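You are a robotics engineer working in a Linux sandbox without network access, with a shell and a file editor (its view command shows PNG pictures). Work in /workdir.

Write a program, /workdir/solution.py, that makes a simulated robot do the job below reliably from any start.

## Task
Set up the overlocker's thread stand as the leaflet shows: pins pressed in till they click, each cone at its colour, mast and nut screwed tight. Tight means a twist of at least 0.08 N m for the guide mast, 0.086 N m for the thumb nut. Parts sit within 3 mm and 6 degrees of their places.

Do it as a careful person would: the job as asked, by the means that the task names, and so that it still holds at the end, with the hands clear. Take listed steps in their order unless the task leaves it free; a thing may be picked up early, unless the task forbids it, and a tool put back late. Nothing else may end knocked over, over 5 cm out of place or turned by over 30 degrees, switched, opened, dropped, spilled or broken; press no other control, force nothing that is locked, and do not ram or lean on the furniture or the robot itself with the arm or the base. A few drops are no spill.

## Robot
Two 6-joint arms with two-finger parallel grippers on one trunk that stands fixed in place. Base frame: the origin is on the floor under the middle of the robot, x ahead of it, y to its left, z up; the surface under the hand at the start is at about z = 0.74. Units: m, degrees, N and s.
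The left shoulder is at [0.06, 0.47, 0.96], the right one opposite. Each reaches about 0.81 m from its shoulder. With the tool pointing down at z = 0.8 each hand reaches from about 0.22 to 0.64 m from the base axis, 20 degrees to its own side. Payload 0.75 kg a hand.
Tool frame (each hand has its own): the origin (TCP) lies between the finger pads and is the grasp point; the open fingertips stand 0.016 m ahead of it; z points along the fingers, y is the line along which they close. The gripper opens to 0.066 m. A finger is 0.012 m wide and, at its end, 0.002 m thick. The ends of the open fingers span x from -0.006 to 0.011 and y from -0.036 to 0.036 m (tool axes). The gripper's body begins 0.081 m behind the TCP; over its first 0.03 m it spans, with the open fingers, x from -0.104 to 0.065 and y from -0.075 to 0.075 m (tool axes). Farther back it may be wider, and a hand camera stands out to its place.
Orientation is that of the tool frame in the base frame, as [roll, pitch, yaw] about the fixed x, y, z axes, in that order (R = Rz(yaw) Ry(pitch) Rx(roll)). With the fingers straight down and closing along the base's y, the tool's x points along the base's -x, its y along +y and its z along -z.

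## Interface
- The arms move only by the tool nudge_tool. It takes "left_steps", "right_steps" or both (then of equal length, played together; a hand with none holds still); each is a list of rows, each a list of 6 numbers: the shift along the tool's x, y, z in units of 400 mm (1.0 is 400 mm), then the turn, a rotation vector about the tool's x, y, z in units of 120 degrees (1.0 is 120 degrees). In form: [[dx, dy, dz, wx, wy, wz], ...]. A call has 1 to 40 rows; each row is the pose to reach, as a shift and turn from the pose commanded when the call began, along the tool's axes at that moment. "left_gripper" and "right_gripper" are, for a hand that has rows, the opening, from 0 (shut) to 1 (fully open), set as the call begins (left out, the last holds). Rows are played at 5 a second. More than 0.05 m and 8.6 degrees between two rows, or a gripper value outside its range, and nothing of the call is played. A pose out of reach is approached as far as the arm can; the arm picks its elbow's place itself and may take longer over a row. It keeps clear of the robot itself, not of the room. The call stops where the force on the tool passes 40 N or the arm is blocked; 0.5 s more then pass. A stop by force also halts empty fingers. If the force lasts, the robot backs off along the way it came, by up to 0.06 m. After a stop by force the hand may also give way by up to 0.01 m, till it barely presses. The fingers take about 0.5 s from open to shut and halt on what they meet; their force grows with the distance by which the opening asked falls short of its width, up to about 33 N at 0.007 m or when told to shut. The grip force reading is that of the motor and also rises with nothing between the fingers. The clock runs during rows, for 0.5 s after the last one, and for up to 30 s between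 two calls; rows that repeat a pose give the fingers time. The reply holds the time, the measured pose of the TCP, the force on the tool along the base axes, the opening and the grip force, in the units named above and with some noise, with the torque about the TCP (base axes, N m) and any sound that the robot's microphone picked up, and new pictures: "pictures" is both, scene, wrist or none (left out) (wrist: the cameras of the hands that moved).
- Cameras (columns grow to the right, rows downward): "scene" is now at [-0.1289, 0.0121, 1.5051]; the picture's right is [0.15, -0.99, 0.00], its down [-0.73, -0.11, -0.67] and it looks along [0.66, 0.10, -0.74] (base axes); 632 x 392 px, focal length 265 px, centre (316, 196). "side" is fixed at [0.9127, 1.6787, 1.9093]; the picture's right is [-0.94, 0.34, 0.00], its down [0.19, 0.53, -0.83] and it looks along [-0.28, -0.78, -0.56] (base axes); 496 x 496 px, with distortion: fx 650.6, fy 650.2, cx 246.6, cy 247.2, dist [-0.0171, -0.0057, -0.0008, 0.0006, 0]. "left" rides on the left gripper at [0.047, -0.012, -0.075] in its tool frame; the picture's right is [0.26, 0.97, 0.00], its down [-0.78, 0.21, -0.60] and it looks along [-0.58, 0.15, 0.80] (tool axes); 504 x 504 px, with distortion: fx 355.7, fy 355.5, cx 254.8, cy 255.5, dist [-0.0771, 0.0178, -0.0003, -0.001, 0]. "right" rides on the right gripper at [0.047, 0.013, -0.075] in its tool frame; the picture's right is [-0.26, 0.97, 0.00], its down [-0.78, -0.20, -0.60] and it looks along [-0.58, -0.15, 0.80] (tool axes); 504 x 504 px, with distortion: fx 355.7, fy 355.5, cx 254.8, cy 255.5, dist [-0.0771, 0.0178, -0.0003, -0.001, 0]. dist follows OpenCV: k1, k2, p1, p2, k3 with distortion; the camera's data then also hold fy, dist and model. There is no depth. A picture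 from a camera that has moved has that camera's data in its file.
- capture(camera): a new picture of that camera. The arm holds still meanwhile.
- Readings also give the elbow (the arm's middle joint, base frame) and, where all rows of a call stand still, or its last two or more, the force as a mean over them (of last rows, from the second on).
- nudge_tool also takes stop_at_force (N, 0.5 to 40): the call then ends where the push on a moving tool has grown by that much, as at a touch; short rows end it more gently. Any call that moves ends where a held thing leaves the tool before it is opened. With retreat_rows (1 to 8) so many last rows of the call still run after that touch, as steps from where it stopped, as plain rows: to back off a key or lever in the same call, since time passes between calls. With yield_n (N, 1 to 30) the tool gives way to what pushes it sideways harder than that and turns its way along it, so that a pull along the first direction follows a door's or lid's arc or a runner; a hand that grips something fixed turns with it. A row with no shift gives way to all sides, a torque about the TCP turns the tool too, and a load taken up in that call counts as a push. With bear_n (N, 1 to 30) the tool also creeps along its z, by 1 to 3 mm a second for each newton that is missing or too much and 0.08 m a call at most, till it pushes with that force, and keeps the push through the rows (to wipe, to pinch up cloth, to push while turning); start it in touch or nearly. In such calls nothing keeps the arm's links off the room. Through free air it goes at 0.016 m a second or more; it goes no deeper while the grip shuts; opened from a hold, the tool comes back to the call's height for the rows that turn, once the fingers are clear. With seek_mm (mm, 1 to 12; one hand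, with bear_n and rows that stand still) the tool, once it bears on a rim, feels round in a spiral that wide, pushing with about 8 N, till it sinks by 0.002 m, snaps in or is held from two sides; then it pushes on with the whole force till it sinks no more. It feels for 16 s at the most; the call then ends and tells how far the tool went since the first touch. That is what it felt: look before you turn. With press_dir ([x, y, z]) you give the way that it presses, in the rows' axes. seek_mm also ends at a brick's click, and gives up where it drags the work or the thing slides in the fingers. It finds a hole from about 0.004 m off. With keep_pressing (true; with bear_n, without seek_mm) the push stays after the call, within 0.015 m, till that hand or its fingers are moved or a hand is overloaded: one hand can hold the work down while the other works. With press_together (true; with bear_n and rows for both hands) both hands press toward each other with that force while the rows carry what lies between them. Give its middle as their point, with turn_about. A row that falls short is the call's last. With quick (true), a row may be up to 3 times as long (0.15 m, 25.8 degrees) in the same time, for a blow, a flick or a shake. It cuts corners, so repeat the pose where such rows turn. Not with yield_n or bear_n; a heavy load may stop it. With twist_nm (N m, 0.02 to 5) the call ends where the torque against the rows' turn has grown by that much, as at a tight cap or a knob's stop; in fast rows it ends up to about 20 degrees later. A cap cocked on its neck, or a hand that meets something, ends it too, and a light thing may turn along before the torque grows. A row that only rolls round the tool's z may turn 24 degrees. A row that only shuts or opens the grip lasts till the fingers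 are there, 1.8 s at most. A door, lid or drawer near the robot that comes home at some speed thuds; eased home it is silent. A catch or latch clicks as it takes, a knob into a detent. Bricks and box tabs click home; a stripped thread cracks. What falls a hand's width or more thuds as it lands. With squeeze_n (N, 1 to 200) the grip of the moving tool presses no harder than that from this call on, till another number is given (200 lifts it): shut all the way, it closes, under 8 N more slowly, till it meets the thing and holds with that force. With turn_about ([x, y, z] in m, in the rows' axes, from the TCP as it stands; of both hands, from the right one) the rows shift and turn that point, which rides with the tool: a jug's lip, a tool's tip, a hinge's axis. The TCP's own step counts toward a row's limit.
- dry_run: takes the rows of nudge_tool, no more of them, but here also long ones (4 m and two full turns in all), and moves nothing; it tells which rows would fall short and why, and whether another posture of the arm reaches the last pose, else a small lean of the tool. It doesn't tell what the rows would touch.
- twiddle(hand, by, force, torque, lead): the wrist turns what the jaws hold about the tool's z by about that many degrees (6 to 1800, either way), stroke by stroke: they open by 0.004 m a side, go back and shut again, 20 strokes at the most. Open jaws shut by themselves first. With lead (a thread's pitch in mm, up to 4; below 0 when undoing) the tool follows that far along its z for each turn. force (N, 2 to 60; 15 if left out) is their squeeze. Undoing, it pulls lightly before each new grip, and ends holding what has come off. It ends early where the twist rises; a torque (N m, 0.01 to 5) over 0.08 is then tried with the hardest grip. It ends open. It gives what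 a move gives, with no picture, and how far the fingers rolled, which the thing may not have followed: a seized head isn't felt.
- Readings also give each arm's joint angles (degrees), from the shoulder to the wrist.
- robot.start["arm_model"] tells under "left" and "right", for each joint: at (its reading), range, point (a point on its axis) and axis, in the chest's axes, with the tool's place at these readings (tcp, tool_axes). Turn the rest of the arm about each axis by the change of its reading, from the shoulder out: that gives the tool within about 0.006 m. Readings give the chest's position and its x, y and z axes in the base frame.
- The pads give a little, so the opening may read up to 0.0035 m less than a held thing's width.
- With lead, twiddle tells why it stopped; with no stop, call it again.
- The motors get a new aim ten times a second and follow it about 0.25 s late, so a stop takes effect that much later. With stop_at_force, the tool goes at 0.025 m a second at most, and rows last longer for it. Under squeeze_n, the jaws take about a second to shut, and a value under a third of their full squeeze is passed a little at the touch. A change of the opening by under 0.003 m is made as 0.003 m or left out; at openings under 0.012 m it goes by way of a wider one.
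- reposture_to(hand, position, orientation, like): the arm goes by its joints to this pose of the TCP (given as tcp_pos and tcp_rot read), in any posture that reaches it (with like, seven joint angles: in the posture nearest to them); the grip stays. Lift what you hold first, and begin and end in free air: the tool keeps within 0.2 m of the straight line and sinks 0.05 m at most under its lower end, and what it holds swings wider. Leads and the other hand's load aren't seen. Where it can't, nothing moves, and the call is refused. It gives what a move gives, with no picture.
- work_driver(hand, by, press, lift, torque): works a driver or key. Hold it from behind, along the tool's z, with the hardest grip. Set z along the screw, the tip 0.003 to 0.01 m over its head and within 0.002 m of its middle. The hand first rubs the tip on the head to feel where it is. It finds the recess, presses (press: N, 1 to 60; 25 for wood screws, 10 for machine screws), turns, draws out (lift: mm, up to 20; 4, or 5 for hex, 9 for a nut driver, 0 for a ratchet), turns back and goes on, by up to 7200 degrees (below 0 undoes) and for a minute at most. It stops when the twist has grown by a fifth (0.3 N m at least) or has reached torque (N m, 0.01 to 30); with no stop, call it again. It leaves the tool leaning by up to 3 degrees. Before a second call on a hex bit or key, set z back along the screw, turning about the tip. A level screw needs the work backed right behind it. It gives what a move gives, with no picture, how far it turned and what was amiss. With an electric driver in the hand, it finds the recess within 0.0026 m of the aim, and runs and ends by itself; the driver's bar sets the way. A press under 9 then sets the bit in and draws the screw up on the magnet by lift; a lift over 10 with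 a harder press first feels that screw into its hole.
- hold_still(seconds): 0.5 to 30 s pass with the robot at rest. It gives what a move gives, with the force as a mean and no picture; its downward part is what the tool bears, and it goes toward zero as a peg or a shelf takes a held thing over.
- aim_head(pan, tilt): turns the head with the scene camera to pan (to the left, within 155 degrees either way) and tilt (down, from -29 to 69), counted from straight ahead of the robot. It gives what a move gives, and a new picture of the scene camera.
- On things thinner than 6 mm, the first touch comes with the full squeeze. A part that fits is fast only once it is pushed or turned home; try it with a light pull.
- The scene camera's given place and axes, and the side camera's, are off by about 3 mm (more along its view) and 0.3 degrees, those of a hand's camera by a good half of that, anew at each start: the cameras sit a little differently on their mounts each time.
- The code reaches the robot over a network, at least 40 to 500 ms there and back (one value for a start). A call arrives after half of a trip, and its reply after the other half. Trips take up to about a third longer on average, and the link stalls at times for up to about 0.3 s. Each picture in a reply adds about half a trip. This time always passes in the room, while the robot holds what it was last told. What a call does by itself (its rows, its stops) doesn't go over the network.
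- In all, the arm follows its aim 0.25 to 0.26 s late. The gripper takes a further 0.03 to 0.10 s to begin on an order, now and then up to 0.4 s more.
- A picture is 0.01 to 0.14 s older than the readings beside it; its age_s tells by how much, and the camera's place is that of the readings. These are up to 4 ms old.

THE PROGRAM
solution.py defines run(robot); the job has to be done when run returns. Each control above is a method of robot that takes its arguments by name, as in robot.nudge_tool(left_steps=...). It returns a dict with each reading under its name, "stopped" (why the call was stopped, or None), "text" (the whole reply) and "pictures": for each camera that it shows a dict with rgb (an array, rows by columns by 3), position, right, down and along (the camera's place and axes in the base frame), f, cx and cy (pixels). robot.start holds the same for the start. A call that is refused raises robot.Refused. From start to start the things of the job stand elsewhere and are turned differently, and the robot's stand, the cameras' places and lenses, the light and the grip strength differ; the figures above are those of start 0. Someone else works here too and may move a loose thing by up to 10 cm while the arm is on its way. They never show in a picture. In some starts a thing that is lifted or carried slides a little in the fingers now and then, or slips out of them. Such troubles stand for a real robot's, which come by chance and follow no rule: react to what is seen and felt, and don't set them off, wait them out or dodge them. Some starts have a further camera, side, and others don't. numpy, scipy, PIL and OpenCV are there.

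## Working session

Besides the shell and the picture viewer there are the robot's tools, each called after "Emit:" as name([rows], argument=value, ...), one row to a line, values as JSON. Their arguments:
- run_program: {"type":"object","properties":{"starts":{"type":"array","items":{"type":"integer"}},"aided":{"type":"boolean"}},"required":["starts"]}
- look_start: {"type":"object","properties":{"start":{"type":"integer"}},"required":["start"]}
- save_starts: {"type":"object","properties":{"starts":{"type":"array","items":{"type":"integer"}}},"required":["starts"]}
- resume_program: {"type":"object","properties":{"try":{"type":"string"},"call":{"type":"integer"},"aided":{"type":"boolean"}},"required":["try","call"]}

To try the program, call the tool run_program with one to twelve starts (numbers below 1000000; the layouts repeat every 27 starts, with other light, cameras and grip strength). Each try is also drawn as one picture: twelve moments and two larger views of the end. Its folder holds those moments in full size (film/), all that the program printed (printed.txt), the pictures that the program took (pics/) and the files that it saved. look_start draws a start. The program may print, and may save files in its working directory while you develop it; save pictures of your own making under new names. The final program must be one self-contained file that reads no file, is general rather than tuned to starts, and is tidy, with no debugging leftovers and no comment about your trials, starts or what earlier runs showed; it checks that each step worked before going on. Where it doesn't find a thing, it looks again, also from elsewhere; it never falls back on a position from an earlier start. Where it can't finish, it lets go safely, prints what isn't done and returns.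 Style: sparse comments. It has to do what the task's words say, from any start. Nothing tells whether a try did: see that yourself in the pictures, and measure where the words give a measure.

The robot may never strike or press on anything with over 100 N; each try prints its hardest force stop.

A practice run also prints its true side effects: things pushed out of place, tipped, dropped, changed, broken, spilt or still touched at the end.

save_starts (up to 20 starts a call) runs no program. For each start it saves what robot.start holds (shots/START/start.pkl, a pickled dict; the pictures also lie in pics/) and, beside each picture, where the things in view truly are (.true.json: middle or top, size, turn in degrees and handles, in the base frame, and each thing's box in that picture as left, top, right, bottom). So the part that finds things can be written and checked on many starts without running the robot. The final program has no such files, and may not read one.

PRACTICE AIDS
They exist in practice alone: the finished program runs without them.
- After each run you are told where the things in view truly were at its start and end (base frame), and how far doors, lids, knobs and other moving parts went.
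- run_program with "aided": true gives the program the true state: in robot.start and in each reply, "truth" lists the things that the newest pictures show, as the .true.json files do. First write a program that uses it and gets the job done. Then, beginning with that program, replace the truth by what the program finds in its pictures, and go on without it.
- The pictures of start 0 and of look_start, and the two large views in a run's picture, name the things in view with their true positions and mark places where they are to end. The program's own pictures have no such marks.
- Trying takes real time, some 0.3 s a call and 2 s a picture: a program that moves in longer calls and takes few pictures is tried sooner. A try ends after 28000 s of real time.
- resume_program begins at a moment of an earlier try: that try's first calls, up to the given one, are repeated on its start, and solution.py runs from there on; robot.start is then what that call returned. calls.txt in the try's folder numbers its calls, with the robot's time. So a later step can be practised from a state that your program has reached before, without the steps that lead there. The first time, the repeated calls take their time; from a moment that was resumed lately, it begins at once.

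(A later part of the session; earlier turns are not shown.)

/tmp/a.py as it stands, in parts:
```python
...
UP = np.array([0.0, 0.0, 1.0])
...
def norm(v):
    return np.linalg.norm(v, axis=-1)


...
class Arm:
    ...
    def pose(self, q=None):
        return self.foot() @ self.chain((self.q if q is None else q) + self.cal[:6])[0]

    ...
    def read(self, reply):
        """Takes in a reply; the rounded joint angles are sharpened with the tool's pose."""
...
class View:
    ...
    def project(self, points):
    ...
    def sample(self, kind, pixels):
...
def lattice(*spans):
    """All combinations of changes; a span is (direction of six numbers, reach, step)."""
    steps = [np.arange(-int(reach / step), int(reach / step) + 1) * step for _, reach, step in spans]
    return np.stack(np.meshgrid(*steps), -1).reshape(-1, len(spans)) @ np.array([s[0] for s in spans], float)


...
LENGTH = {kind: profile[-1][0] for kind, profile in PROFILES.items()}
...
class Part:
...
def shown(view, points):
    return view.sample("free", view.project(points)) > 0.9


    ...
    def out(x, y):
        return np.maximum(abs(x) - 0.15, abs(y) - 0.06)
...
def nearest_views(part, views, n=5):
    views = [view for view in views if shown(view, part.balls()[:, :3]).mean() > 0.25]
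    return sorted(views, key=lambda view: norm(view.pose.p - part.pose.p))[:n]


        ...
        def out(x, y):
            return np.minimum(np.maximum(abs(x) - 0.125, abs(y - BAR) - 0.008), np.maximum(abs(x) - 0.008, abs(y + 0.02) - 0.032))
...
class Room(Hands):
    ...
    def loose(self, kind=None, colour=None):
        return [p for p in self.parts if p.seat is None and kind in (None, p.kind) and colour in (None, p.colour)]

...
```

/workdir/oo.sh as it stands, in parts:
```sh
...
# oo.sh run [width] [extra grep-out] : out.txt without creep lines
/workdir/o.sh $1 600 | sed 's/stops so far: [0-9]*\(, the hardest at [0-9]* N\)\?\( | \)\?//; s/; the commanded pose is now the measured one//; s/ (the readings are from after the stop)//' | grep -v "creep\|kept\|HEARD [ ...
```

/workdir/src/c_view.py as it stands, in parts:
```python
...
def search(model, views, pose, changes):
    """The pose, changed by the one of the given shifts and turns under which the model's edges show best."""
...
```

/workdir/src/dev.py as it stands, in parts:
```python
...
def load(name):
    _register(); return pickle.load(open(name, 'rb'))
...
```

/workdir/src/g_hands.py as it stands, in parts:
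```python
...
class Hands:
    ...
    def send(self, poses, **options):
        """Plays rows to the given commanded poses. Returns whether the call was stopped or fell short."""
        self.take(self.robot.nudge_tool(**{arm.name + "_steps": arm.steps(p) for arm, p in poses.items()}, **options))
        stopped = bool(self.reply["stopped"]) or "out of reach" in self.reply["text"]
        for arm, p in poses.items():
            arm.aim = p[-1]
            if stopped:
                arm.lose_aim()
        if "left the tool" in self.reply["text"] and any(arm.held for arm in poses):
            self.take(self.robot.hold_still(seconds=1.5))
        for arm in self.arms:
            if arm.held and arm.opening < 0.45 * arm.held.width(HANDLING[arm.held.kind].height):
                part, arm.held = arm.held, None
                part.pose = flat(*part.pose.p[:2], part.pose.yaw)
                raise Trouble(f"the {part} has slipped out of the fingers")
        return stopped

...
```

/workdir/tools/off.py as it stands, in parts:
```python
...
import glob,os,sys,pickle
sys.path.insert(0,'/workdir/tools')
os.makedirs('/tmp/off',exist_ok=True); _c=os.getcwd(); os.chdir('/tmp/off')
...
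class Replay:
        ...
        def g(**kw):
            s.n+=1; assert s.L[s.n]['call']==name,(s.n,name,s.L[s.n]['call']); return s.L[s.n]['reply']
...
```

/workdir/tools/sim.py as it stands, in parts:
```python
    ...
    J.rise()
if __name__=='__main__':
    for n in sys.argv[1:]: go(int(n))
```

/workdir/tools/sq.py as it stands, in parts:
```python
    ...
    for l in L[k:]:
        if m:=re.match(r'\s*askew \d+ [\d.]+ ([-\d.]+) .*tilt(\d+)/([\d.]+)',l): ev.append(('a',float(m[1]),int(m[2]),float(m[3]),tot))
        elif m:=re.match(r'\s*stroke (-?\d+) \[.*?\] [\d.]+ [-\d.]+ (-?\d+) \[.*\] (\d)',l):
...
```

```bash
cd /workdir && grep -v "creep\|kept\|stroke" runs/076_start91/out.txt | sed -n '/STEP put pin 1/,$p' | cut -c1-230 | sed 's/np.float64//g' | head -70; grep -h "slipped out" runs/0[4-7]*/out.txt | grep -v _dropping/grip | sed 's/.*: the //; s/ has slipped out of the fingers//; s/ [0-9]*$//; s#/follow/play/<genexpr>/send##; s#/_dropping##' | sort | uniq -c
```

```text
STEP put pin 1 of 4 in its place
fetch pin 2 [0.8] 639.2
pick pin left tilt 25 (14, (0.2), array([-6.76, -6.46, -0.38]), 'T:-6.3,25.8,z0.5,tilt0/0.5') None
TROUBLE put pin 1 of 4 in its place : the pin is not where it was @ mount/fetch/pick/grasp 230
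RECOVER
  base found 869 1.0 [-0.48 -0.06  0.21]
  sits pin 35 0.18 [ 0.06  0.61 12.73] [-2.98 -2.54 -0.01] T:229.3,353.7,z-10.6,tilt0/3.9
  sits pin 40 0.23 [-0.37  0.39 11.38] [-2.42  0.68 -0.02] T:176.9,302.8,z-9.3,tilt0/2.5
  sits pin 37 0.24 [-0.21 -0.35  3.16] [-2.46 -1.35 -0.01] T:128.1,252.0,z-1.1,tilt0/2.8
  sits pin 42 0.21 [ 0.1   0.74 12.59] [-2.5   0.73  0.02] T:75.9,199.3,z-10.5,tilt0/2.6
stock [('holder', [295.0, 113.0, 740.0], 0), ('holder', [324.0, 244.0, 741.0], 0), ('holder', [350.0, -127.0, 740.0], 0), ('holder', [547.0, -536.0, 740.0], 0), ('yellow cone', [684.0, -323.0, 741.0], 0), ('green cone', [424.0, -2
  sits pin 35 0.18 [ 0.06  0.61 12.73] [-2.98 -2.54 -0.01] T:229.3,353.7,z-10.6,tilt0/3.9
  sits pin 40 0.23 [-0.37  0.39 11.38] [-2.42  0.68 -0.02] T:176.9,302.8,z-9.3,tilt0/2.5
  sits pin 37 0.24 [-0.21 -0.35  3.16] [-2.46 -1.35 -0.01] T:128.1,252.0,z-1.1,tilt0/2.8
  sits pin 36 0.19 [0.61 0.36 5.36] [-2.66 -2.56 -0.  ] T:77.9,199.6,z-3.3,tilt0/3.7
stock [('holder', [295.0, 113.0, 740.0], 0), ('holder', [325.0, 244.0, 741.0], 0), ('holder', [548.0, -536.0, 739.0], 0), ('holder', [350.0, -127.0, 740.0], 0), ('yellow cone', [684.0, -323.0, 740.0], 0), ('green cone', [424.0, -2
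  sits pin 35 0.18 [ 0.06  0.61 12.73] [-2.98 -2.54 -0.01] T:229.3,353.7,z-10.6,tilt0/3.9
  sits pin 40 0.23 [-0.37  0.39 11.38] [-2.42  0.68 -0.02] T:176.9,302.8,z-9.3,tilt0/2.5
  sits pin 37 0.24 [-0.21 -0.35  3.16] [-2.46 -1.35 -0.01] T:128.1,252.0,z-1.1,tilt0/2.8
  sits pin 36 0.19 [0.61 0.36 5.36] [-2.66 -2.56 -0.  ] T:77.9,199.6,z-3.3,tilt0/3.7
stock [('holder', [295.0, 113.0, 740.0], 0), ('holder', [547.0, -536.0, 740.0], 0), ('holder', [325.0, 244.0, 741.0], 0), ('holder', [350.0, -127.0, 740.0], 0), ('yellow cone', [684.0, -323.0, 740.0], 0), ('green cone', [424.0, -2
CHECKPOINT rec259 259 746.9
STEP put pin 1 of 4 in its place
fetch pin 3 [8.0] 746.9
pick pin left tilt 65 (63, (0.65), array([16.02, 15.22, -2.02]), 'T:143.7,156.7,z34.4,tilt0/90.0') None
  gripped 0.0067 33.0 [ 4.   -1.99  6.1 ]
TROUBLE put pin 1 of 4 in its place : the pin has slipped out of the fingers @ mount/fetch/pick/line/_dropping/follow/play/<genexpr>/send 272
RECOVER
  base found 815 0.95 [ 0.25 -1.    0.02]
  sits pin 36 0.18 [-0.36  0.74 10.36] [-1.17 -2.62 -0.01] T:225.0,357.9,z-8.3,tilt0/2.9
  sits pin 46 0.26 [-0.2   0.58 10.01] [-2.65 -1.23  0.01] T:173.4,305.3,z-8.0,tilt0/2.9
  sits pin 36 0.23 [ 0.12 -0.6  -1.25] [-2.5   0.24 -0.01] T:121.7,255.1,z3.3,tilt0/2.5
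  sits pin 38 0.18 [ 0.59  0.92 11.73] [-2.67  0.71  0.02] T:70.6,201.9,z-9.7,tilt0/2.8
stock [('pin', [224.0, 669.0, 740.0], 4), ('holder', [295.0, 112.0, 740.0], 0), ('holder', [325.0, 244.0, 740.0], 0), ('holder', [547.0, -536.0, 740.0], 0), ('holder', [349.0, -127.0, 740.0], 0), ('yellow cone', [684.0, -323.0, 74
  sits pin 33 0.17 [-0.39  0.82 10.38] [ 1.68 -2.52 -0.  ] T:224.9,360.0,z-8.3,tilt0/3.0
  sits pin 47 0.25 [0.12 0.95 9.32] [-2.57 -1.86  0.  ] T:173.6,305.0,z-7.3,tilt0/3.2
  sits pin 37 0.18 [0.22 0.88 7.44] [-2.63 -0.    0.  ] T:121.8,253.5,z-5.4,tilt0/2.6
  sits pin 49 0.24 [ 0.89  0.95 11.22] [-2.5   0.77  0.  ] T:70.2,201.9,z-9.2,tilt0/2.6
stock [('holder', [295.0, 113.0, 739.0], 0), ('holder', [547.0, -536.0, 740.0], 0), ('holder', [325.0, 244.0, 740.0], 0), ('holder', [349.0, -127.0, 740.0], 0), ('yellow cone', [685.0, -323.0, 740.0], 0), ('green cone', [424.0, -2
  sits pin 31 0.17 [-0.24  0.61 12.31] [-1.48 -2.8   0.01] T:225.0,357.7,z-10.2,tilt0/3.2
  sits pin 40 0.19 [-0.38  0.06  6.77] [-0.85  1.68  0.  ] T:171.3,307.2,z-4.7,tilt0/1.9
  sits pin 48 0.24 [0.27 0.54 8.09] [-2.62 -0.29 -0.01] T:122.0,253.8,z-6.0,tilt0/2.6
  sits pin 42 0.2 [1.06 0.75 9.01] [-2.27 -3.3   0.02] T:73.3,202.3,z-6.9,tilt0/4.0
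stock [('holder', [295.0, 113.0, 740.0], 0), ('holder', [325.0, 245.0, 741.0], 0), ('holder', [547.0, -536.0, 740.0], 0), ('holder', [349.0, -127.0, 739.0], 0), ('yellow cone', [684.0, -323.0, 740.0], 0), ('green cone', [424.0, -2
CHECKPOINT rec301 301 886.2
STEP put pin 1 of 4 in its place
fetch pin 3 [7.1] 886.2
pick pin left tilt 60 (25, (0.25), array([ 22.64, -21.57,   0.95]), 'T:223.7,-105.7,z33.7,tilt0/85.8') None
TROUBLE put pin 1 of 4 in its place : the pin is not where it was @ mount/fetch/pick/grasp 306
RECOVER
  base found 895 0.98 [-0.17  0.   -0.19]
  sits pin 37 0.26 [-0.09  0.59 12.3 ] [ 2.13 -2.93 -0.02] T:226.1,359.8,z-10.2,tilt0/3.6
  sits pin 49 0.27 [ 0.33  0.42 11.75] [-0.57 -1.5   0.  ] T:174.2,306.5,z-9.7,tilt0/1.6
  sits pin 33 0.21 [0.42 0.04 9.68] [-2.87 -0.15  0.  ] T:122.6,253.7,z-7.6,tilt0/2.9
  sits pin 35 0.18 [0.01 0.32 5.3 ] [-3.03 -2.14  0.  ] T:74.1,201.9,z-3.2,tilt0/3.7
stock [('holder', [295.0, 112.0, 740.0], 0), ('holder', [324.0, 244.0, 740.0], 0), ('holder', [349.0, -128.0, 740.0], 0), ('holder', [547.0, -536.0, 740.0], 0), ('yellow cone', [683.0, -323.0, 740.0], 0), ('green cone', [424.0, -2
  sits pin 37 0.26 [-0.09  0.59 12.3 ] [ 2.13 -2.93 -0.02] T:226.1,359.8,z-10.2,tilt0/3.6
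  sits pin 49 0.27 [ 0.33  0.42 11.75] [-0.57 -1.5   0.  ] T:174.2,306.5,z-9.7,tilt0/1.6
  sits pin 33 0.21 [0.42 0.04 9.68] [-2.87 -0.15  0.  ] T:122.6,253.7,z-7.6,tilt0/2.9
  sits pin 35 0.18 [0.01 0.32 5.3 ] [-3.03 -2.14  0.  ] T:74.1,201.9,z-3.2,tilt0/3.7
stock [('holder', [295.0, 112.0, 740.0], 0), ('holder', [548.0, -536.0, 740.0], 0), ('holder', [324.0, 244.0, 740.0], 0), ('holder', [349.0, -128.0, 740.0], 0), ('yellow cone', [684.0, -323.0, 740.0], 0), ('green cone', [424.0, -2
  sits pin 37 0.26 [-0.09  0.59 12.3 ] [ 2.13 -2.93 -0.02] T:226.1,359.8,z-10.2,tilt0/3.6
  sits pin 49 0.27 [ 0.33  0.42 11.75] [-0.57 -1.5   0.  ] T:174.2,306.5,z-9.7,tilt0/1.6
  sits pin 33 0.21 [0.42 0.04 9.68] [-2.87 -0.15  0.  ] T:122.6,253.7,z-7.6,tilt0/2.9
  sits pin 35 0.18 [0.01 0.32 5.3 ] [-3.03 -2.14  0.  ] T:74.1,201.9,z-3.2,tilt0/3.7
stock [('holder', [295.0, 112.0, 740.0], 0), ('holder', [547.0, -536.0, 740.0], 0), ('holder', [324.0, 244.0, 740.0], 0), ('holder', [349.0, -128.0, 740.0], 0), ('yellow cone', [684.0, -323.0, 740.0], 0), ('green cone', [424.0, -2
CHECKPOINT rec335 335 1011.9
STEP put pin 1 of 4 in its place
fetch pin 2 [16.3] 1011.9
pick pin left tilt 75 (59, (0.58), array([-22.95, -24.86,  -2.15]), 'T:164.7,184.7,z35.4,tilt0/90.0') None
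      1 TROUBLE guide the guide
      1 TROUBLE holder the holder
      1 TROUBLE pin the pin
      1 TROUBLE the red cone stand_up/line
      1 blue cone @ mount/thread/bring/move
      1 green cone @ mount/thread/bring/move
      3 guide @ mount/fetch/pick/line
      2 guide @ mount/thread/bring/move
      2 holder @ mount/fetch/pick/line
      5 holder @ mount/thread/bring/move
      1 holder @ shift_base/set_aside/pick/line
      1 holder @ shift_base/set_aside/put_down/bring/move
      1 holder @ tip_up/pick/line
      5 pin @ mount/fetch/pick/line
      1 pin @ mount/fetch/set_aside/pick/line
      1 pin @ mount/thread/enter/creep/shift/send
      1 pin @ recover/bring/move
      2 red cone @ mount/thread/bring/move
      1 yellow cone @ mount/fetch/pick/line
      1 yellow cone @ mount/fetch/set_aside/pick/line
      1 yellow cone @ mount/thread/bring/move
```

View /workdir/runs/076_start91/film.png

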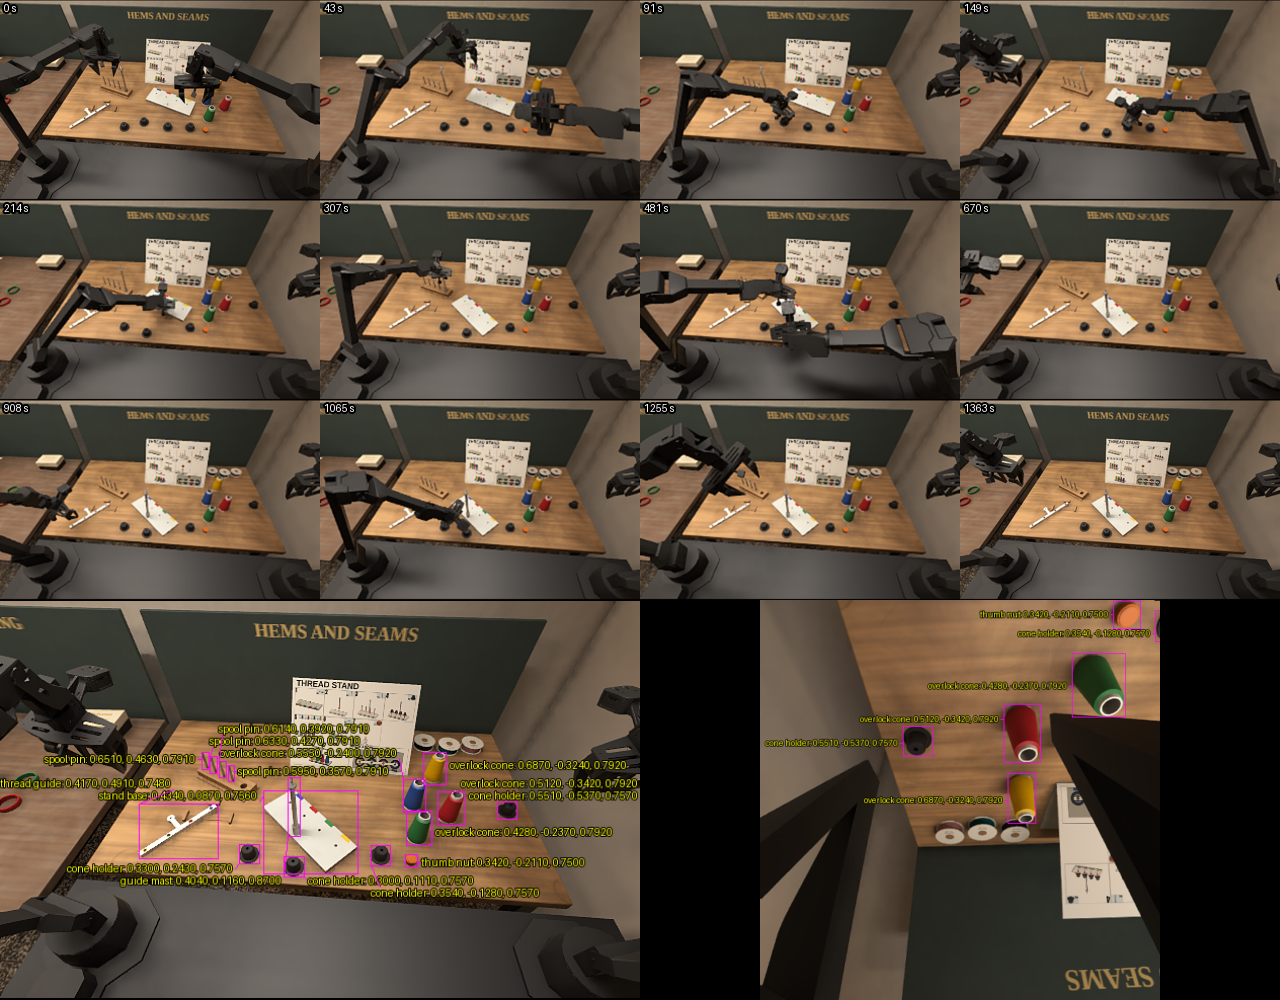

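```bash
cd /workdir && grep -v "kept\|stroke" runs/076_start91/out.txt | sed -n '/STEP put mast 1/,/STEP screw/p' | cut -c1-200 | sed 's/np.float64//g' | head -30; python3 - <<'E'
import json,glob,os
for f in sorted(glob.glob('/workdir/runs/076_start91/pics/*.json'))[:3]: print(f, list(json.load(open(f)).keys()))
print(len(glob.glob('/workdir/runs/076_start91/pics/*.png')), os.listdir('/workdir/runs/076_start91/film'))
E
grep CHECKPOINT runs/076_start91/out.txt | head -5
```

```text
STEP put mast 1 of 1 in its place
fetch mast 0 [0.9] 280.1
pick mast left tilt 35 (155, (0.81), array([ 0.15, -0.08,  0.57]), 'T:2.0,-2.3,z-0.4,tilt0/0.1') None
      creep [ 4.16  0.42 -8.44] 0.0 [-9.8  2.9  1.3]
      creep [ 4.13  0.34 -4.85] 0.0 [ 2.2 -1.   4.2]
      creep [ 2.41  0.02 -2.57] 0.0 [-10.4   3.6  -0.5]
      creep [ 1.12 -0.3  -1.63] 0.5 [ 1.8 -0.7  4.1]
      creep [-0.13  0.52  0.09] 0.3 [-10.4   5.6   0.7]
  gripped 0.0118 33.2 [ 0.57 -0.73  0.17]
    anchor left 85 0.93 [0.09 0.41 0.11]
    anchor right 135 0.96 [-0.12  0.28  0.18]
  held? 48 0.23
  held 129 0.62 [ -3.22   3.05 -30.22] [0.93 2.75 0.04] T:0.5,0.4,z-0.1,tilt4/2.8
    anchor right 214 1.0 [-0.33  0.14 -0.06]
  held 217 0.75 [ 0.28  3.21 -0.37] [ 1.52 -0.14 -0.06] T:0.2,0.7,z0.4,tilt4/3.9
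      creep [  3.51   3.03 -11.4 ] 0.0 [ 7.4 -9.7 -1.4]
      creep [ 0.73  0.79 -7.99] 0.0 [ 5.7 -8.9 -1.2]
      creep [ 0.88  0.93 -5.71] 0.7 [ 5.6 -7.8 -0.4]
      creep [ 0.08  0.02 -3.4 ] 0.3 [ 4.6 -7.5  0.2]
      creep [ 0.01  0.01 -3.42] 1.2 [ 1.3 -2.2 -2.4]
      creep [-0.06  0.19 -3.43] 2.0 [ 1.7 -2.1 -0.7]
      creep [-0.14  0.19 -3.75] 3.0 [ 1.5 -1.7 -1.4]
      creep [-0.15  0.4  -3.93] 3.8 [ 1.2 -1.1 -1.2]
      creep [-0.02  0.2  -3.76] 4.2 [ 2.6 -3.7 -1.2]
      creep [ 0.29 -0.36 -3.65] 4.5 [ 2.5 -4.1 -0.6]
      creep [-0.03 -0.8  -2.52] 3.8 [ 2.8 -4.4  0. ]
      creep [-0.43  0.15 -2.4 ] 4.2 [ 1.1 -2.   0. ]
      creep [-0.34 -0.15 -2.14] 4.5 [ 0.7 -1.6 -1.3]
      creep [-0.3  -0.38 -2.02] 4.8 [-0.5 -0.9 -1.3]
      creep [ 0.06  0.18 -1.72] 4.9 [ 2.3 -2.5  1.1]
/workdir/runs/076_start91/pics/000_left.json ['position', 'right', 'down', 'along', 'f', 'cx', 'cy', 'fy', 'dist', 'model', 'age_s']
/workdir/runs/076_start91/pics/000_right.json ['position', 'right', 'down', 'along', 'f', 'cx', 'cy', 'fy', 'dist', 'model', 'age_s']
/workdir/runs/076_start91/pics/000_scene.json ['position', 'right', 'down', 'along', 'f', 'cx', 'cy', 'age_s']
176 ['08_908s.png', '07_670s.png', '11_1363s.png', '03_149s.png', '05_307s.png', '02_91s.png', '09_1065s.png', '06_481s.png', '00_0s.png', '10_1255s.png', '04_214s.png', '01_43s.png']
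CHECKPOINT look 22 61.6
CHECKPOINT shift 102 280.1
CHECKPOINT mast1 183 525.6
CHECKPOINT mastT 226 639.2
CHECKPOINT rec259 259 746.9
```

```bash
cd /workdir && grep -h "^  held [0-9]" runs/0[5-7]*/out.txt | python3 -c "
import sys,re
z=[float(re.search(r'\[(.*?)\]',l).group(1).split()[2]) for l in sys.stdin]
print(len(z), sorted(round(v) for v in z if abs(v)>6))"
for s in 93 96 97; do echo == $s; sed -n '/DROP nut/,$p' runs/076_start$s/out.txt | grep -E "^(pick nut|TROUBLE|tip)" | sed 's/np.float64//g' | cut -c1-150 | head -9;  sed -n '/DROP nut/,$p' runs/076_start$s/out.txt | grep -o "('nut'[^)]*)" | head -8 | tr '\n' ' '; echo; done; echo == 94; sed -n '/DROP guide/,$p' runs/076_start94/out.txt | grep -o "stock.*" | head -3; ls runs/076_start94/round*.pkl runs/076_start93/round*.pkl runs/076_start96/round*.pkl | tr '\n' ' '; cat src/c_view.py
```

```text
1561 [-30, -14, -9, -9, -7, -7, -7, -6, 8, 9, 20]
== 93
TROUBLE put nut 1 of 1 in its place : the nut has slipped out of the fingers @ mount/thread/bring/move/_dropping/grip/send 954
pick nut right tilt 45 (31, (0.47), array([-0.61,  0.93,  0.28]), 'T:0.4,-1.3,z0.1,tilt180/0.0') None
TROUBLE put nut 1 of 1 in its place : the nut won't go into its place @ mount/thread 1118
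pick nut right tilt 45 (26, (0.39), array([ 0.25, -1.38,  0.49]), 'T:0.3,1.1,z0.2,tilt180/0.0') None
TROUBLE put nut 1 of 1 in its place : the nut is not where it was @ mount/fetch/pick/grasp 1151
pick nut right tilt 45 (36, (0.54), array([ 0.66, -1.21,  0.83]), 'T:-0.9,1.1,z-0.5,tilt180/0.0') None
TROUBLE put nut 1 of 1 in its place : the nut won't go into its place @ mount/thread 1317
pick nut left tilt 35 (42, (0.64), array([-0.46,  0.87,  0.55]), 'T:1.8,-0.2,z0.1,tilt180/0.0') None
TROUBLE put nut 1 of 1 in its place : the nut won't go into its place @ mount/thread 1502
('nut', [458.0, -28.0, 758.0], 0) ('nut', [390.0, -138.0, 739.0], 0) ('nut', [390.0, -138.0, 740.0], 0) ('nut', [308.0, -140.0, 739.0], 0) ('nut', [474.0, 123.0, 739.0], 0) 
== 96
TROUBLE put nut 1 of 1 in its place : the nut has slipped out of the fingers @ mount/thread/bring/move/_dropping/grip/send 891
pick nut right tilt 45 (28, (0.41), array([ 1.26, -0.51,  0.58]), 'T:-1.2,0.4,z0.3,tilt180/0.0') None
TROUBLE put nut 1 of 1 in its place : the nut is not where it was @ mount/fetch/pick/grasp 917
pick nut right tilt 45 (29, (0.44), array([ 1.4 , -0.73,  0.51]), 'T:-1.1,0.7,z0.2,tilt180/0.0') None
TROUBLE put nut 1 of 1 in its place : the nut is not where it was @ mount/fetch/pick/grasp 941
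pick nut right tilt 45 (33, (0.5), array([ 1.62, -3.81, -0.24]), 'T:-1.8,3.6,z1.2,tilt180/0.0') None
TROUBLE put nut 1 of 1 in its place : the nut won't go into its place @ mount/thread 1096
tip inf left 45 None
TROUBLE stand the nut up : the fallen nut can't be taken up @ tip_up 1126
('nut', [369.0, -139.0, 739.0], 0) ('nut', [369.0, -139.0, 739.0], 0) ('nut', [369.0, -139.0, 739.0], 0) ('nut', [281.0, -152.0, 759.0], 179) ('nut', [282.0, -152.0, 739.0], 0) ('nut', [283.0, -127.0, 739.0], 0) 
== 97
TROUBLE put nut 1 of 1 in its place : the nut has slipped out of the fingers @ mount/thread/bring/move/_dropping/grip/send 835
pick nut right tilt 25 (22, (0.19), array([1.47, 7.49, 1.47]), 'T:-6.4,-3.4,z10.0,tilt90/22.5') None
TROUBLE put nut 1 of 1 in its place : the nut is not where it was @ mount/fetch/set_aside/pick/grasp 863
TROUBLE put nut 1 of 1 in its place : no nut can be taken to its place @ mount/fetch 885
pick nut right tilt 25 (49, (0.37), array([-0.85, -0.35, -0.32]), 'T:0.8,-0.1,z1.7,tilt90/17.0') None
TROUBLE put nut 1 of 1 in its place : the nut is not where it was @ mount/fetch/set_aside/pick/grasp 910
tip 0.6 right 5 [-0.39  0.36 -0.85]
pick nut right tilt 60 (75, (0.55), array([-0.23, -0.77,  1.06]), 'T:-1.1,0.7,z-0.1,tilt90/90.6') None
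pick nut left tilt 35 (53, (0.8), array([ 0.39, -0.12,  0.34]), 'T:-1.5,1.0,z-0.5,tilt0/0.0') None
('nut', [387.0, -71.0, 734.0], 28) ('nut', [387.0, -72.0, 734.0], 24) ('nut', [382.0, -69.0, 744.0], 15) ('nut', [371.0, -66.0, 754.0], 90) 
== 94
stock [('nut', [317.0, -274.0, 740.0], 0)]
stock [('nut', [317.0, -274.0, 740.0], 0)]
stock [('nut', [317.0, -274.0, 740.0], 0)]
runs/076_start93/round1148.pkl runs/076_start93/round1172.pkl runs/076_start93/round1348.pkl runs/076_start93/round1534.pkl runs/076_start93/round302.pkl runs/076_start93/round420.pkl runs/076_start93/round686.pkl runs/076_start93/round860.pkl runs/076_start93/round864.pkl runs/076_start93/round868.pkl runs/076_start93/round888.pkl runs/076_start93/round892.pkl runs/076_start93/round977.pkl runs/076_start94/round658.pkl runs/076_start94/round797.pkl runs/076_start94/round801.pkl runs/076_start94/round805.pkl runs/076_start94/round825.pkl runs/076_start94/round829.pkl runs/076_start94/round833.pkl runs/076_start94/round853.pkl runs/076_start94/round857.pkl runs/076_start94/round861.pkl runs/076_start94/round881.pkl runs/076_start94/round885.pkl runs/076_start94/round889.pkl runs/076_start94/round908.pkl runs/076_start94/round912.pkl runs/076_start94/round916.pkl runs/076_start96/round1126.pkl runs/076_start96/round1146.pkl runs/076_start96/round1302.pkl runs/076_start96/round473.pkl runs/076_start96/round645.pkl runs/076_start96/round835.pkl runs/076_start96/round914.pkl runs/076_start96/round938.pkl runs/076_start96/round962.pkl # ---------------------------------------------------------------- pictures

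class View:
    """A picture, with the pose of its camera worked out from the arm's current calibration."""

    def __init__(self, picture, arm, other):
        self.rgb = picture["rgb"]
        self.K = np.array([[picture["f"], 0, picture["cx"]], [0, picture.get("fy", picture["f"]), picture["cy"]], [0, 0, 1]])
        self.dist = np.array(picture.get("dist", np.zeros(5)), float)
        self.arm, self.q, self.opening = arm, arm.q.copy(), arm.opening
        self.tools = {hand: hand.pose() for hand in (arm, other)}
        self.maps, self.anchored = {}, False
        self.update()

    def update(self):
        self.pose = self.arm.camera(self.q)

    def project(self, points):
        c = (np.asarray(points, float) - self.pose.p) @ self.pose.R
        xy = np.clip(c[..., :2] / np.maximum(c[..., 2:], 1e-3), -1.5, 1.5)
        x, y = xy[..., 0], xy[..., 1]
        r2 = x * x + y * y
        k1, k2, p1, p2, k3 = self.dist
        g = 1 + r2 * (k1 + r2 * (k2 + r2 * k3))
        u = x * g + 2 * p1 * x * y + p2 * (r2 + 2 * x * x)
        v = y * g + p1 * (r2 + 2 * y * y) + 2 * p2 * x * y
        return np.stack([self.K[0, 0] * u + self.K[0, 2], self.K[1, 1] * v + self.K[1, 2]], -1)

    def map(self, kind):
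        image = self.maps[kind] if kind in self.maps else np.ascontiguousarray(MAPS[kind](self), np.float32)
        if kind in ("free", "rgb", "white", "tone", "grain"):
            self.maps[kind] = image
        return image

    def without(self, points, margin):
        """A copy in which all is left out that lies behind the points' outline."""
        view, free = copy(self), self.map("free").copy()
        outline = cv2.convexHull(self.project(points).astype(np.int32))
        width = int(2 * margin * self.K[0, 0] / norm(points[0] - self.pose.p)) + 1
        cv2.polylines(cv2.fillConvexPoly(free, outline, 0), [outline], True, 0, width)
        view.maps = {"free": free}
        return view

    def carried(self, arm):
        """A copy that has moved with an arm's tool since the picture was taken, and so shows its load where it is now."""
        self.map("free")
        view = copy(self)
        view.pose = arm.pose() @ self.tools[arm].inv() @ self.pose
        return view

    def sample(self, kind, pixels):
        grid = pixels.reshape(-1, 2).astype(np.float32)
        n = len(grid)
        grid = np.resize(grid, (n // 1024 + 1, 1024, 2))
        image = self.map(kind)
        out = cv2.remap(image, grid, None, cv2.INTER_LINEAR, borderValue=0)
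        return out.reshape(grid.shape[0] * 1024, -1)[:n].reshape(pixels.shape[:-1] + image.shape[2:])


def behind_platform(eye, ways):
    """Which of the ways from the eye lead into the platform."""
    return (eye[0] < PLATFORM[0]) & (ways @ cross(PLATFORM - eye, [0, 1, 0]) < 0)


def free_map(view):
    """1 where the picture is not covered by the hand's own fingers or the platform."""
    v, u = np.indices(view.rgb.shape[:2])
    free = np.uint8(~behind_platform(view.pose.p, np.dstack([u, v, np.ones_like(u)]) @ (view.pose.R @ np.linalg.inv(view.K)).T))
    tool = view.arm.pose(view.q)
    for side in (1, -1):
        outline = view.project(tool((FINGER[:12] + [0, view.opening / 2, 0]) * [1, side, 1]))
        border, foot = len(free) * (0.5 + 0.6 * side), view.project(tool([0.02, side * (view.opening / 2 + 0.005), -0.06]))
        outline = np.vstack([outline, foot, [border, outline[8:, 1].min()], [border, 2 * len(free)]])
        cv2.fillConvexPoly(free, cv2.convexHull(outline.round().astype(np.int32)), 0)
    return cv2.erode(free, np.ones((7, 7), np.uint8), borderValue=0)


def table_tones(view):
    pixels = view.project(GRID[35:120:3, 45:-45:3] + UP * TABLE)
    return view.sample("log", pixels)[view.sample("free", pixels) > 0.9]


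def tint_of(tones):
    return tones[..., [0, 2]] - tones[..., 1:2]


def tone_map(view):
    """Redness, blueness and brightness of each pixel against the table's wood."""
    tones, log = table_tones(view), view.map("log")
    wood = tones[norm(tint_of(tones) - view.arm.wood) < 0.07, 1]
    light = np.median(wood) if len(wood) > 20 else 4.9
    return np.dstack([tint_of(log) - view.arm.wood, log[..., 1] - light])


def colour_map(name):
    low, high = np.array(TONES[name], np.float32).T
    return lambda view: np.clip(np.minimum(view.map("tone") - low, high - view.map("tone")).min(2) * 15 + 0.5, 0, 1)


def grain_map(view):
    """The direction of edges as a doubled angle, longer the clearer the edge."""
    dx, dy = (cv2.Sobel(view.map("log"), cv2.CV_32F, *d, scale=0.125) for d in ((1, 0), (0, 1)))
    xx, xy, yy = (dx * dx).sum(2), (dx * dy).sum(2), (dy * dy).sum(2)
    return np.dstack([xx - yy, 2 * xy]) * (view.map("free") / (xx + yy + 0.005))[..., None]


TONES = {
    "yellow": ((-0.3, 0.28), (-5, -0.6), (-1.2, 1)), "green": ((-3, -0.6), (-1, 0.05), (-1.8, 1)),
    "red": ((0.62, 3), (-0.1, 1), (-3, 0.3)), "blue": ((-2, -0.3), (0.58, 2), (-2, 0.5)),
    "nut": ((0.16, 0.6), (-1, 0.03), (-0.7, 0.6)), "holder": ((-0.32, 0.02), (0.08, 0.45), (-3, -0.3)),
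    "plastic": ((-0.38, -0.12), (0.17, 0.48), (0.05, 2)), "wood": ((-0.07, 0.08), (-0.14, 0.1), (-0.8, 0.8)),
    "steel": ((-0.45, -0.05), (0.06, 0.55), (-1.6, 0.1)),
}
MAPS = {
    "free": free_map,
    "rgb": lambda v: cv2.GaussianBlur(v.rgb.astype(np.float32), (0, 0), 0.6),
    "log": lambda v: np.log(v.map("rgb") + 4),
    "white": lambda v: cv2.GaussianBlur(255 * (v.rgb.min(2) / 200) ** 1.6, (0, 0), 0.6),
    "tone": tone_map,
    "grain": lambda v: cv2.GaussianBlur(grain_map(v), (0, 0), 0.8),
    "busy": lambda v: norm(v.map("grain")) > 0.5,
    **{name: colour_map(name) for name in TONES},
}
CELL = 0.004
GRID = np.stack(np.meshgrid(np.arange(0.14, 0.84, CELL), np.arange(-0.68, 0.68, CELL), 0, indexing="ij"), -1)[:, :, 0]


def segment(a, b, n):
    """Points and tangents of an edge. Seen from the camera, the thing lies to the tangent's left."""
    a, b = np.array(a, float), np.array(b, float)
    return np.hstack([a + ((np.arange(n) + 0.5) / n)[:, None] * (b - a), np.tile(unit(b - a), (n, 1))])


def circle(centre, radius, n, way=1):
    a = (np.arange(n) + 0.5) * 2 * np.pi / n
    out = np.c_[np.cos(a), np.sin(a), np.zeros(n)]
    return np.hstack([centre + radius * out, way * cross(UP, out)])


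def find_edges(view, kind, pose, edges, reach):
    """Looks across each edge of a model for the step in the map: pixels, inward normals, strengths."""
    points = pose(edges[:, :3])
    u = view.project(points)
    t = unit(view.project(points + edges[:, 3:] @ pose.R.T * 1e-4) - u)
    n = np.c_[t[:, 1], -t[:, 0]]
    s = np.arange(-reach - 1, reach + 1.1, 0.5)
    line = u[:, None] + s[:, None] * n[:, None]
    values = sum(view.sample(kind, line + k * t[:, None]) for k in (-1, 0, 1)) / 3
    free = view.sample("free", line) > 0.99
    step, s = values[:, 4:] - values[:, :-4], s[2:-2]
    step = (norm(step) if step.ndim == 3 else step) * (free[:, 4:] & free[:, :-4])
    peak = (step[:, 1:-1] >= step[:, :-2]) & (step[:, 1:-1] > step[:, 2:]) & (step[:, :-2] * step[:, 2:] != 0)
    k = np.argmax(peak * step[:, 1:-1] * np.exp(-0.8 * (s[1:-1] / reach) ** 2), 1) + 1
    i = np.arange(len(k))
    a, b, c = step[i, k - 1], step[i, k], step[i, k + 1]
    offset = s[k] + 0.5 * np.clip(0.5 * (a - c) / np.minimum(a - 2 * b + c, -1e-6), -1, 1)
    ground = values[i, k + 2]
    ground = (norm(ground) if ground.ndim == 2 else np.abs(ground)) + 15
    return u + n * offset[:, None], n, np.maximum(b, 0) * peak[i, k - 1] / ground, free[:, len(s) // 2 + 2]


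def search(model, views, pose, changes):
    """The pose, changed by the one of the given shifts and turns under which the model's edges show best."""
    score, count = 0, 1
    for view in views:
        edges = model(pose.inv()(view.pose.p))[1]
        edges = edges[::len(edges) // 100 + 1]
        points = pose(edges[:, :3])
        t = unit(view.project(points + edges[:, 3:] @ pose.R.T * 1e-4) - view.project(points))
        across = np.c_[t[:, 1] ** 2 - t[:, 0] ** 2, -2 * t[:, 0] * t[:, 1]]
        pixels = view.project(points + changes[:, None, :3] + cross(changes[:, None, 3:], points - pose.p))
        score = score + (view.sample("grain", pixels) * across).sum((1, 2))
        count += view.sample("free", pixels).sum(1).max()
    best = changes[np.argmax(score)]
    return pose.moved(best[:3], best[3:]), np.max(score) / count


def lattice(*spans):
    """All combinations of changes; a span is (direction of six numbers, reach, step)."""
    steps = [np.arange(-int(reach / step), int(reach / step) + 1) * step for _, reach, step in spans]
    return np.stack(np.meshgrid(*steps), -1).reshape(-1, len(spans)) @ np.array([s[0] for s in spans], float)


class Fit:
    """Fits a thing's pose to the edges in some views. Spread is the prior's, in shift and turn."""

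    def __init__(self, model, views, pose, spread, reaches=(8, 4, 2.5), faint=0.06):
        prior, spread = pose, np.maximum(spread, 1e-6)
        for reach in reaches:
            found = []
            for view in views:
                kind, edges = model(pose.inv()(view.pose.p))
                pixels, normals, strength, shown = find_edges(view, kind, pose, edges, reach)
                found.append((view, edges[shown, :3], pixels[shown], normals[shown], strength[shown]))
            trust = np.concatenate([np.clip(f[4] / faint - 1, 0, 1) for f in found])
            for scale in (reach / 2, reach / 3, reach / 4, reach / 5):
                miss, J = self.misses(found, pose)
                scale = max(scale, 0.6)
                w = trust / (1 + (miss / scale) ** 2) ** 2
                self.info = J.T @ (J * w[:, None])
                pull = (2 * scale / spread) ** 2
                d = np.linalg.solve(self.info + np.diag(pull), pull * pose.to(prior) - J.T @ (w * miss))
                pose = pose.moved(d[:3], d[3:])
        miss = self.misses(found, pose)[0]
        good = (np.abs(miss) < 1) & (trust > 0.3)
        self.pose, self.count, self.share = pose, int(good.sum()), good.sum() / max(len(good), 1)
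        self.doubt = np.sqrt(np.diag(np.linalg.inv(self.info + np.diag(1 / spread ** 2))))  #D

    @staticmethod
    def misses(found, pose):
        misses, rows = [], []
        for view, local, pixels, normals, _ in found:
            points = pose(local)
            u = view.project(points[None] + np.vstack([np.zeros(3), np.eye(3) * 1e-5])[:, None])
            along = (u * normals).sum(-1)
            slope = (along[1:] - along[0]).T / 1e-5
            misses.append(along[0] - (pixels * normals).sum(-1))
            rows.append(np.hstack([slope, cross(points - pose.p, slope)]))
        return np.concatenate(misses), np.vstack(rows)
```

```bash
cd /workdir && cat tools/off.py && cat > /tmp/nuts.py <<'E'
import sys,re,glob; sys.path.insert(0,'/workdir/tools')
from off import *
def picks(run):
    L=open(run+'/out.txt').read().split('\n')
    for a,b in zip(L,L[1:]):
        if a.startswith('pick nut') and 'kept' in b:
            f='%s/k%03d.pkl'%(run,int(b.split()[-1])); m=re.search(r'tilt(\d+)/',a)
            if os.path.exists(f) and m: yield f,int(m.group(1))
if __name__=='__main__':
    tiles=[]
    for run in sorted(glob.glob('/workdir/runs/076_start*')):
        for f,t in picks(run):
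            tag,part,views,fit=load(f); v=views[-1]; u=v.project(fit.pose(UP*0.01)).astype(int)
            im=cv2.copyMakeBorder(v.rgb,50,50,50,50,0)[u[1]:u[1]+100,u[0]:u[0]+100]
            im=cv2.resize(im[::-1,::-1],(130,130)); cv2.putText(im,run[-2:]+' %d'%t,(2,12),0,0.4,(255,255,255)); tiles.append(im)
    tiles+=[tiles[0]*0]*(-len(tiles)%8)
    top=np.vstack([np.hstack(tiles[i:i+8]) for i in range(0,len(tiles),8)])
    J,views=load('/workdir/runs/076_start94/round805.pkl'); c=np.array([0.499,0.16,0.779]); g=[]
    for v in sorted([v for v in views if shown(v,c[None])[0]],key=lambda v:norm(v.pose.p-c))[:4]:
        u=v.project(c).astype(int); g.append(cv2.copyMakeBorder(v.rgb,130,130,130,130,0)[u[1]:u[1]+260,u[0]:u[0]+260][::-1,::-1])
    cv2.imwrite('/workdir/v/nuts.png',np.vstack([top,np.hstack(g)])[...,::-1])
E
python3 /tmp/nuts.py
```

```text
"""offline: from off import * gives the program's names"""
import glob,os,sys,pickle
sys.path.insert(0,'/workdir/tools')
os.makedirs('/tmp/off',exist_ok=True); _c=os.getcwd(); os.chdir('/tmp/off')
for _f in sorted(glob.glob('/workdir/src/[a-z]_*.py'))+['/workdir/src/dev.py']:
    exec(compile(open(_f).read(),_f,'exec'))
os.chdir(_c); _out=sys.stdout
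from mont import mont
from tab import truth
def use(*fs):
    for f in fs: exec(compile(open(f).read(),f,'exec'),globals())
    return globals()
class Replay:
    class Refused(Exception): pass
    def __init__(s,run): s.L=pickle.load(open(f'/workdir/runs/{run}/log.pkl','rb')); s.start=s.L[0]['reply']; s.n=0
    def __getattr__(s,name):
        def g(**kw):
            s.n+=1; assert s.L[s.n]['call']==name,(s.n,name,s.L[s.n]['call']); return s.L[s.n]['reply']
        return g
def grid(v,o,ex,ey,nx,ny,res,major=0.01):
    """rectified view on a plane with a grid; centre at o"""
    gx,gy=np.meshgrid(np.arange(-nx,nx)*res,-np.arange(-ny,ny)*res)
    u=v.project(np.array(o)+gx[...,None]*ex+gy[...,None]*ey).astype(np.float32)
    im=cv2.remap(v.rgb[:,:,::-1],u[...,0],u[...,1],cv2.INTER_CUBIC)
    m=int(round(major/res))
    im[ny%m::m,::4]=(255,160,0); im[::4,nx%m::m]=(255,160,0); im[ny,::2]=(0,255,0); im[::2,nx]=(0,255,0)
    return im
def overlay(v,model,pose,scale=2,im=None,col=(255,0,255)):
    if im is None: im=cv2.resize(v.rgb[:,:,::-1],None,fx=scale,fy=scale,interpolation=cv2.INTER_CUBIC)
    for kind,e in [model(pose.inv()(v.pose.p))]:
        for u in v.project(pose(e[:,:3])): cv2.circle(im,tuple(np.round((u+.5)*scale-.5).astype(int).tolist()),1,col,-1)
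    return im
def gam(im,g=.55): return (255*(im/255.)**g).astype(np.uint8)
def elev(v,p,nx,ny,res,major=.01):
    d=unit(np.r_[(np.array(p)-v.pose.p)[:2],0]); return grid(v,p,cross(d,UP),UP,nx,ny,res,major)
```

View /workdir/v/nuts.png

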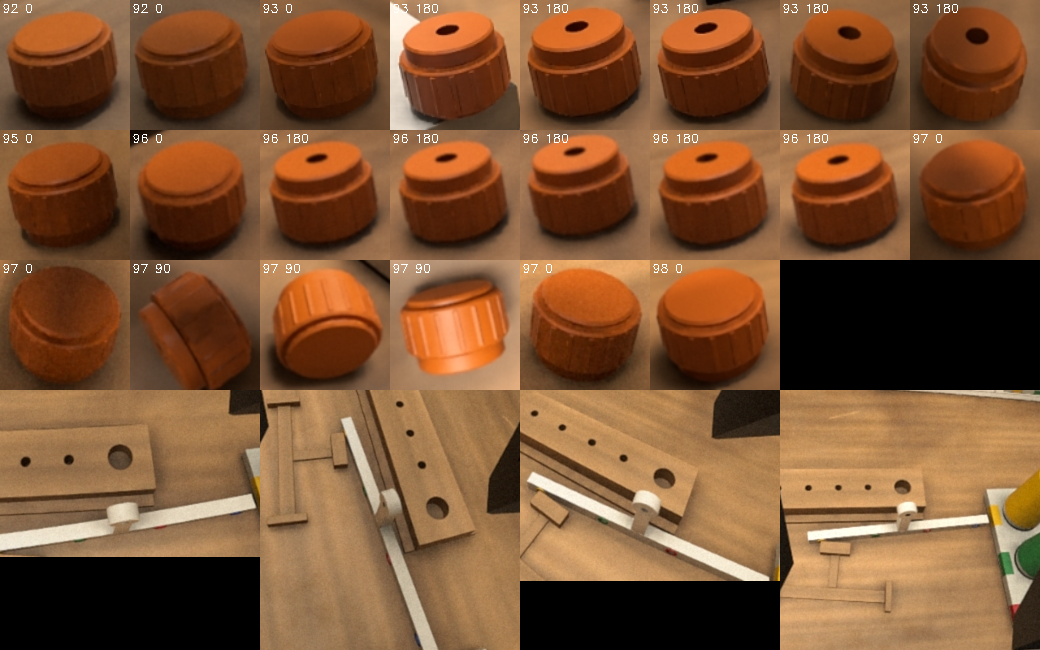

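```bash
cd /workdir; cat tools/simall.sh; cat > /tmp/hole.py <<'E'
import sys,re,glob; sys.path.insert(0,'/workdir/tools'); sys.path.insert(0,'/tmp')
from nuts import *
def dark(pose,views):
    top=pose(lattice((X,0.004,0.001),(Y,0.004,0.001))[:,:3]+UP*LENGTH['nut'])
    reds=[v.sample('rgb',v.project(top))[:,0] for v in views if shown(v,top).all()]
    return [round(float(r.min()/np.percentile(r,80)),2) for r in reds]
for run in sorted(glob.glob('/workdir/runs/07[16]_start*')):
    print(run[-11:],'near',[(t,dark(fit.pose,views)) for f,t in picks(run) for tag,part,views,fit in [load(f)] if not part.fallen])
    out=[]
    for f in sorted(glob.glob(run+'/round*.pkl'),key=lambda f:int(re.findall(r'\d+',f)[-1]))[-6:]:
        J,views=load(f)
        for p in J.loose('nut'):
            if not p.fallen: out.append((int(re.findall(r'\d+',f)[-1]),dark(p.pose,nearest_views(p,views))))
    print('    far',out)
E
python3 /tmp/hole.py 2>&1 | cut -c1-330
```

```text
export OMP_NUM_THREADS=1 OPENBLAS_NUM_THREADS=1; cd /workdir
python3 tools/sim.py 0 1 2 3 4 5 6 7 8 9 10 11 12 13 > /tmp/s1.txt 2>&1 &
python3 tools/sim.py 14 15 16 17 18 19 20 21 22 23 24 25 26 > /tmp/s2.txt 2>&1; wait; cat /tmp/s1.txt /tmp/s2.txt
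71_start108 near [(0, [0.94])]
    far [(391, [0.99, 0.99, 0.99, 0.98])]
071_start84 near [(0, [0.97])]
    far [(93, [0.97, 0.99, 0.99, 0.99, 0.99]), (742, [0.98, 0.99, 0.98, 0.99, 0.99])]
071_start85 near [(0, [0.99])]
    far [(470, [0.97, 0.99, 0.98, 0.99])]
071_start86 near [(0, [0.88])]
    far [(314, [0.99, 0.99, 0.98, 0.98, 0.97])]
071_start87 near [(0, [0.97])]
    far [(54, [0.99, 0.99, 0.98]), (447, [0.98, 0.98, 0.95, 0.94, 0.96]), (647, [0.98, 0.99, 0.98, 0.95, 0.95]), (686, [0.98, 0.99, 0.98, 0.96, 0.95]), (706, [0.99, 0.98, 0.97, 0.93, 0.96]), (726, [0.99, 0.98, 0.97, 0.95, 0.94])]
071_start88 near [(0, [0.95])]
    far []
071_start89 near [(0, [0.98])]
    far [(787, [0.99, 0.98, 0.98, 0.99, 0.95]), (936, [0.99, 0.98, 0.99, 0.98, 0.95])]
071_start90 near [(0, [0.82])]
    far []
076_start91 near []
    far [(375, [0.98, 0.99, 0.98, 0.97, 0.98]), (379, [0.98, 0.99, 0.98, 0.97, 0.98]), (383, [0.98, 0.99, 0.98, 0.97, 0.98]), (421, [0.97, 0.98, 0.99, 0.98, 0.98]), (425, [0.97, 0.98, 0.99, 0.98, 0.98]), (429, [0.97, 0.98, 0.99, 0.98, 0.99])]
076_start92 near [(0, [0.98]), (0, [0.88])]
    far [(654, [0.99, 0.98, 0.98, 0.98, 0.99]), (843, [0.98, 0.98, 0.99, 0.99, 0.99]), (932, [0.98, 0.99, 0.99, 0.98, 0.98])]
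076_start93 near [(0, [0.92]), (180, [0.21]), (180, [0.17]), (180, [0.18]), (180, [0.18]), (180, [0.24])]
    far [(892, [0.97, 0.98, 0.99, 0.99]), (977, [0.35, 0.97, 0.29, 0.41]), (1148, [0.3, 0.45, 0.28, 0.48, 0.5]), (1172, [0.23, 0.27, 0.52, 0.46, 0.55]), (1348, [0.19, 0.29, 0.27, 0.51, 0.43]), (1534, [0.23, 0.41, 0.27, 0.51, 0.74])]
076_start94 near []
    far [(881, [0.97, 1.0, 1.0, 0.99]), (885, [0.99, 0.97, 1.0, 0.99]), (889, [0.99, 0.98, 0.97, 1.0]), (908, [0.97, 1.0, 0.99, 0.99]), (912, [0.99, 0.97, 1.0, 0.99]), (916, [0.99, 0.99, 0.97, 1.0])]
076_start95 near [(0, [0.92])]
    far []
076_start96 near [(0, [0.93]), (180, [0.18]), (180, [0.21]), (180, [0.8]), (180, [0.2]), (180, [0.19])]
    far [(914, [0.42, 0.56, 0.58, 0.74]), (938, [0.4, 0.52, 0.56, 0.71, 0.77]), (962, [0.42, 0.45, 0.54, 0.77, 0.75]), (1146, [0.49, 0.35, 0.52, 0.46]), (1302, [0.2, 0.43, 0.52, 0.46, 0.72])]
076_start97 near [(0, [0.68]), (0, [0.86]), (0, [0.9])]
    far [(397, [0.97, 0.98, 0.99, 0.99, 0.99]), (750, [0.97, 0.97, 1.0, 0.99, 0.99])]
076_start98 near [(0, [0.95])]
    far []
```

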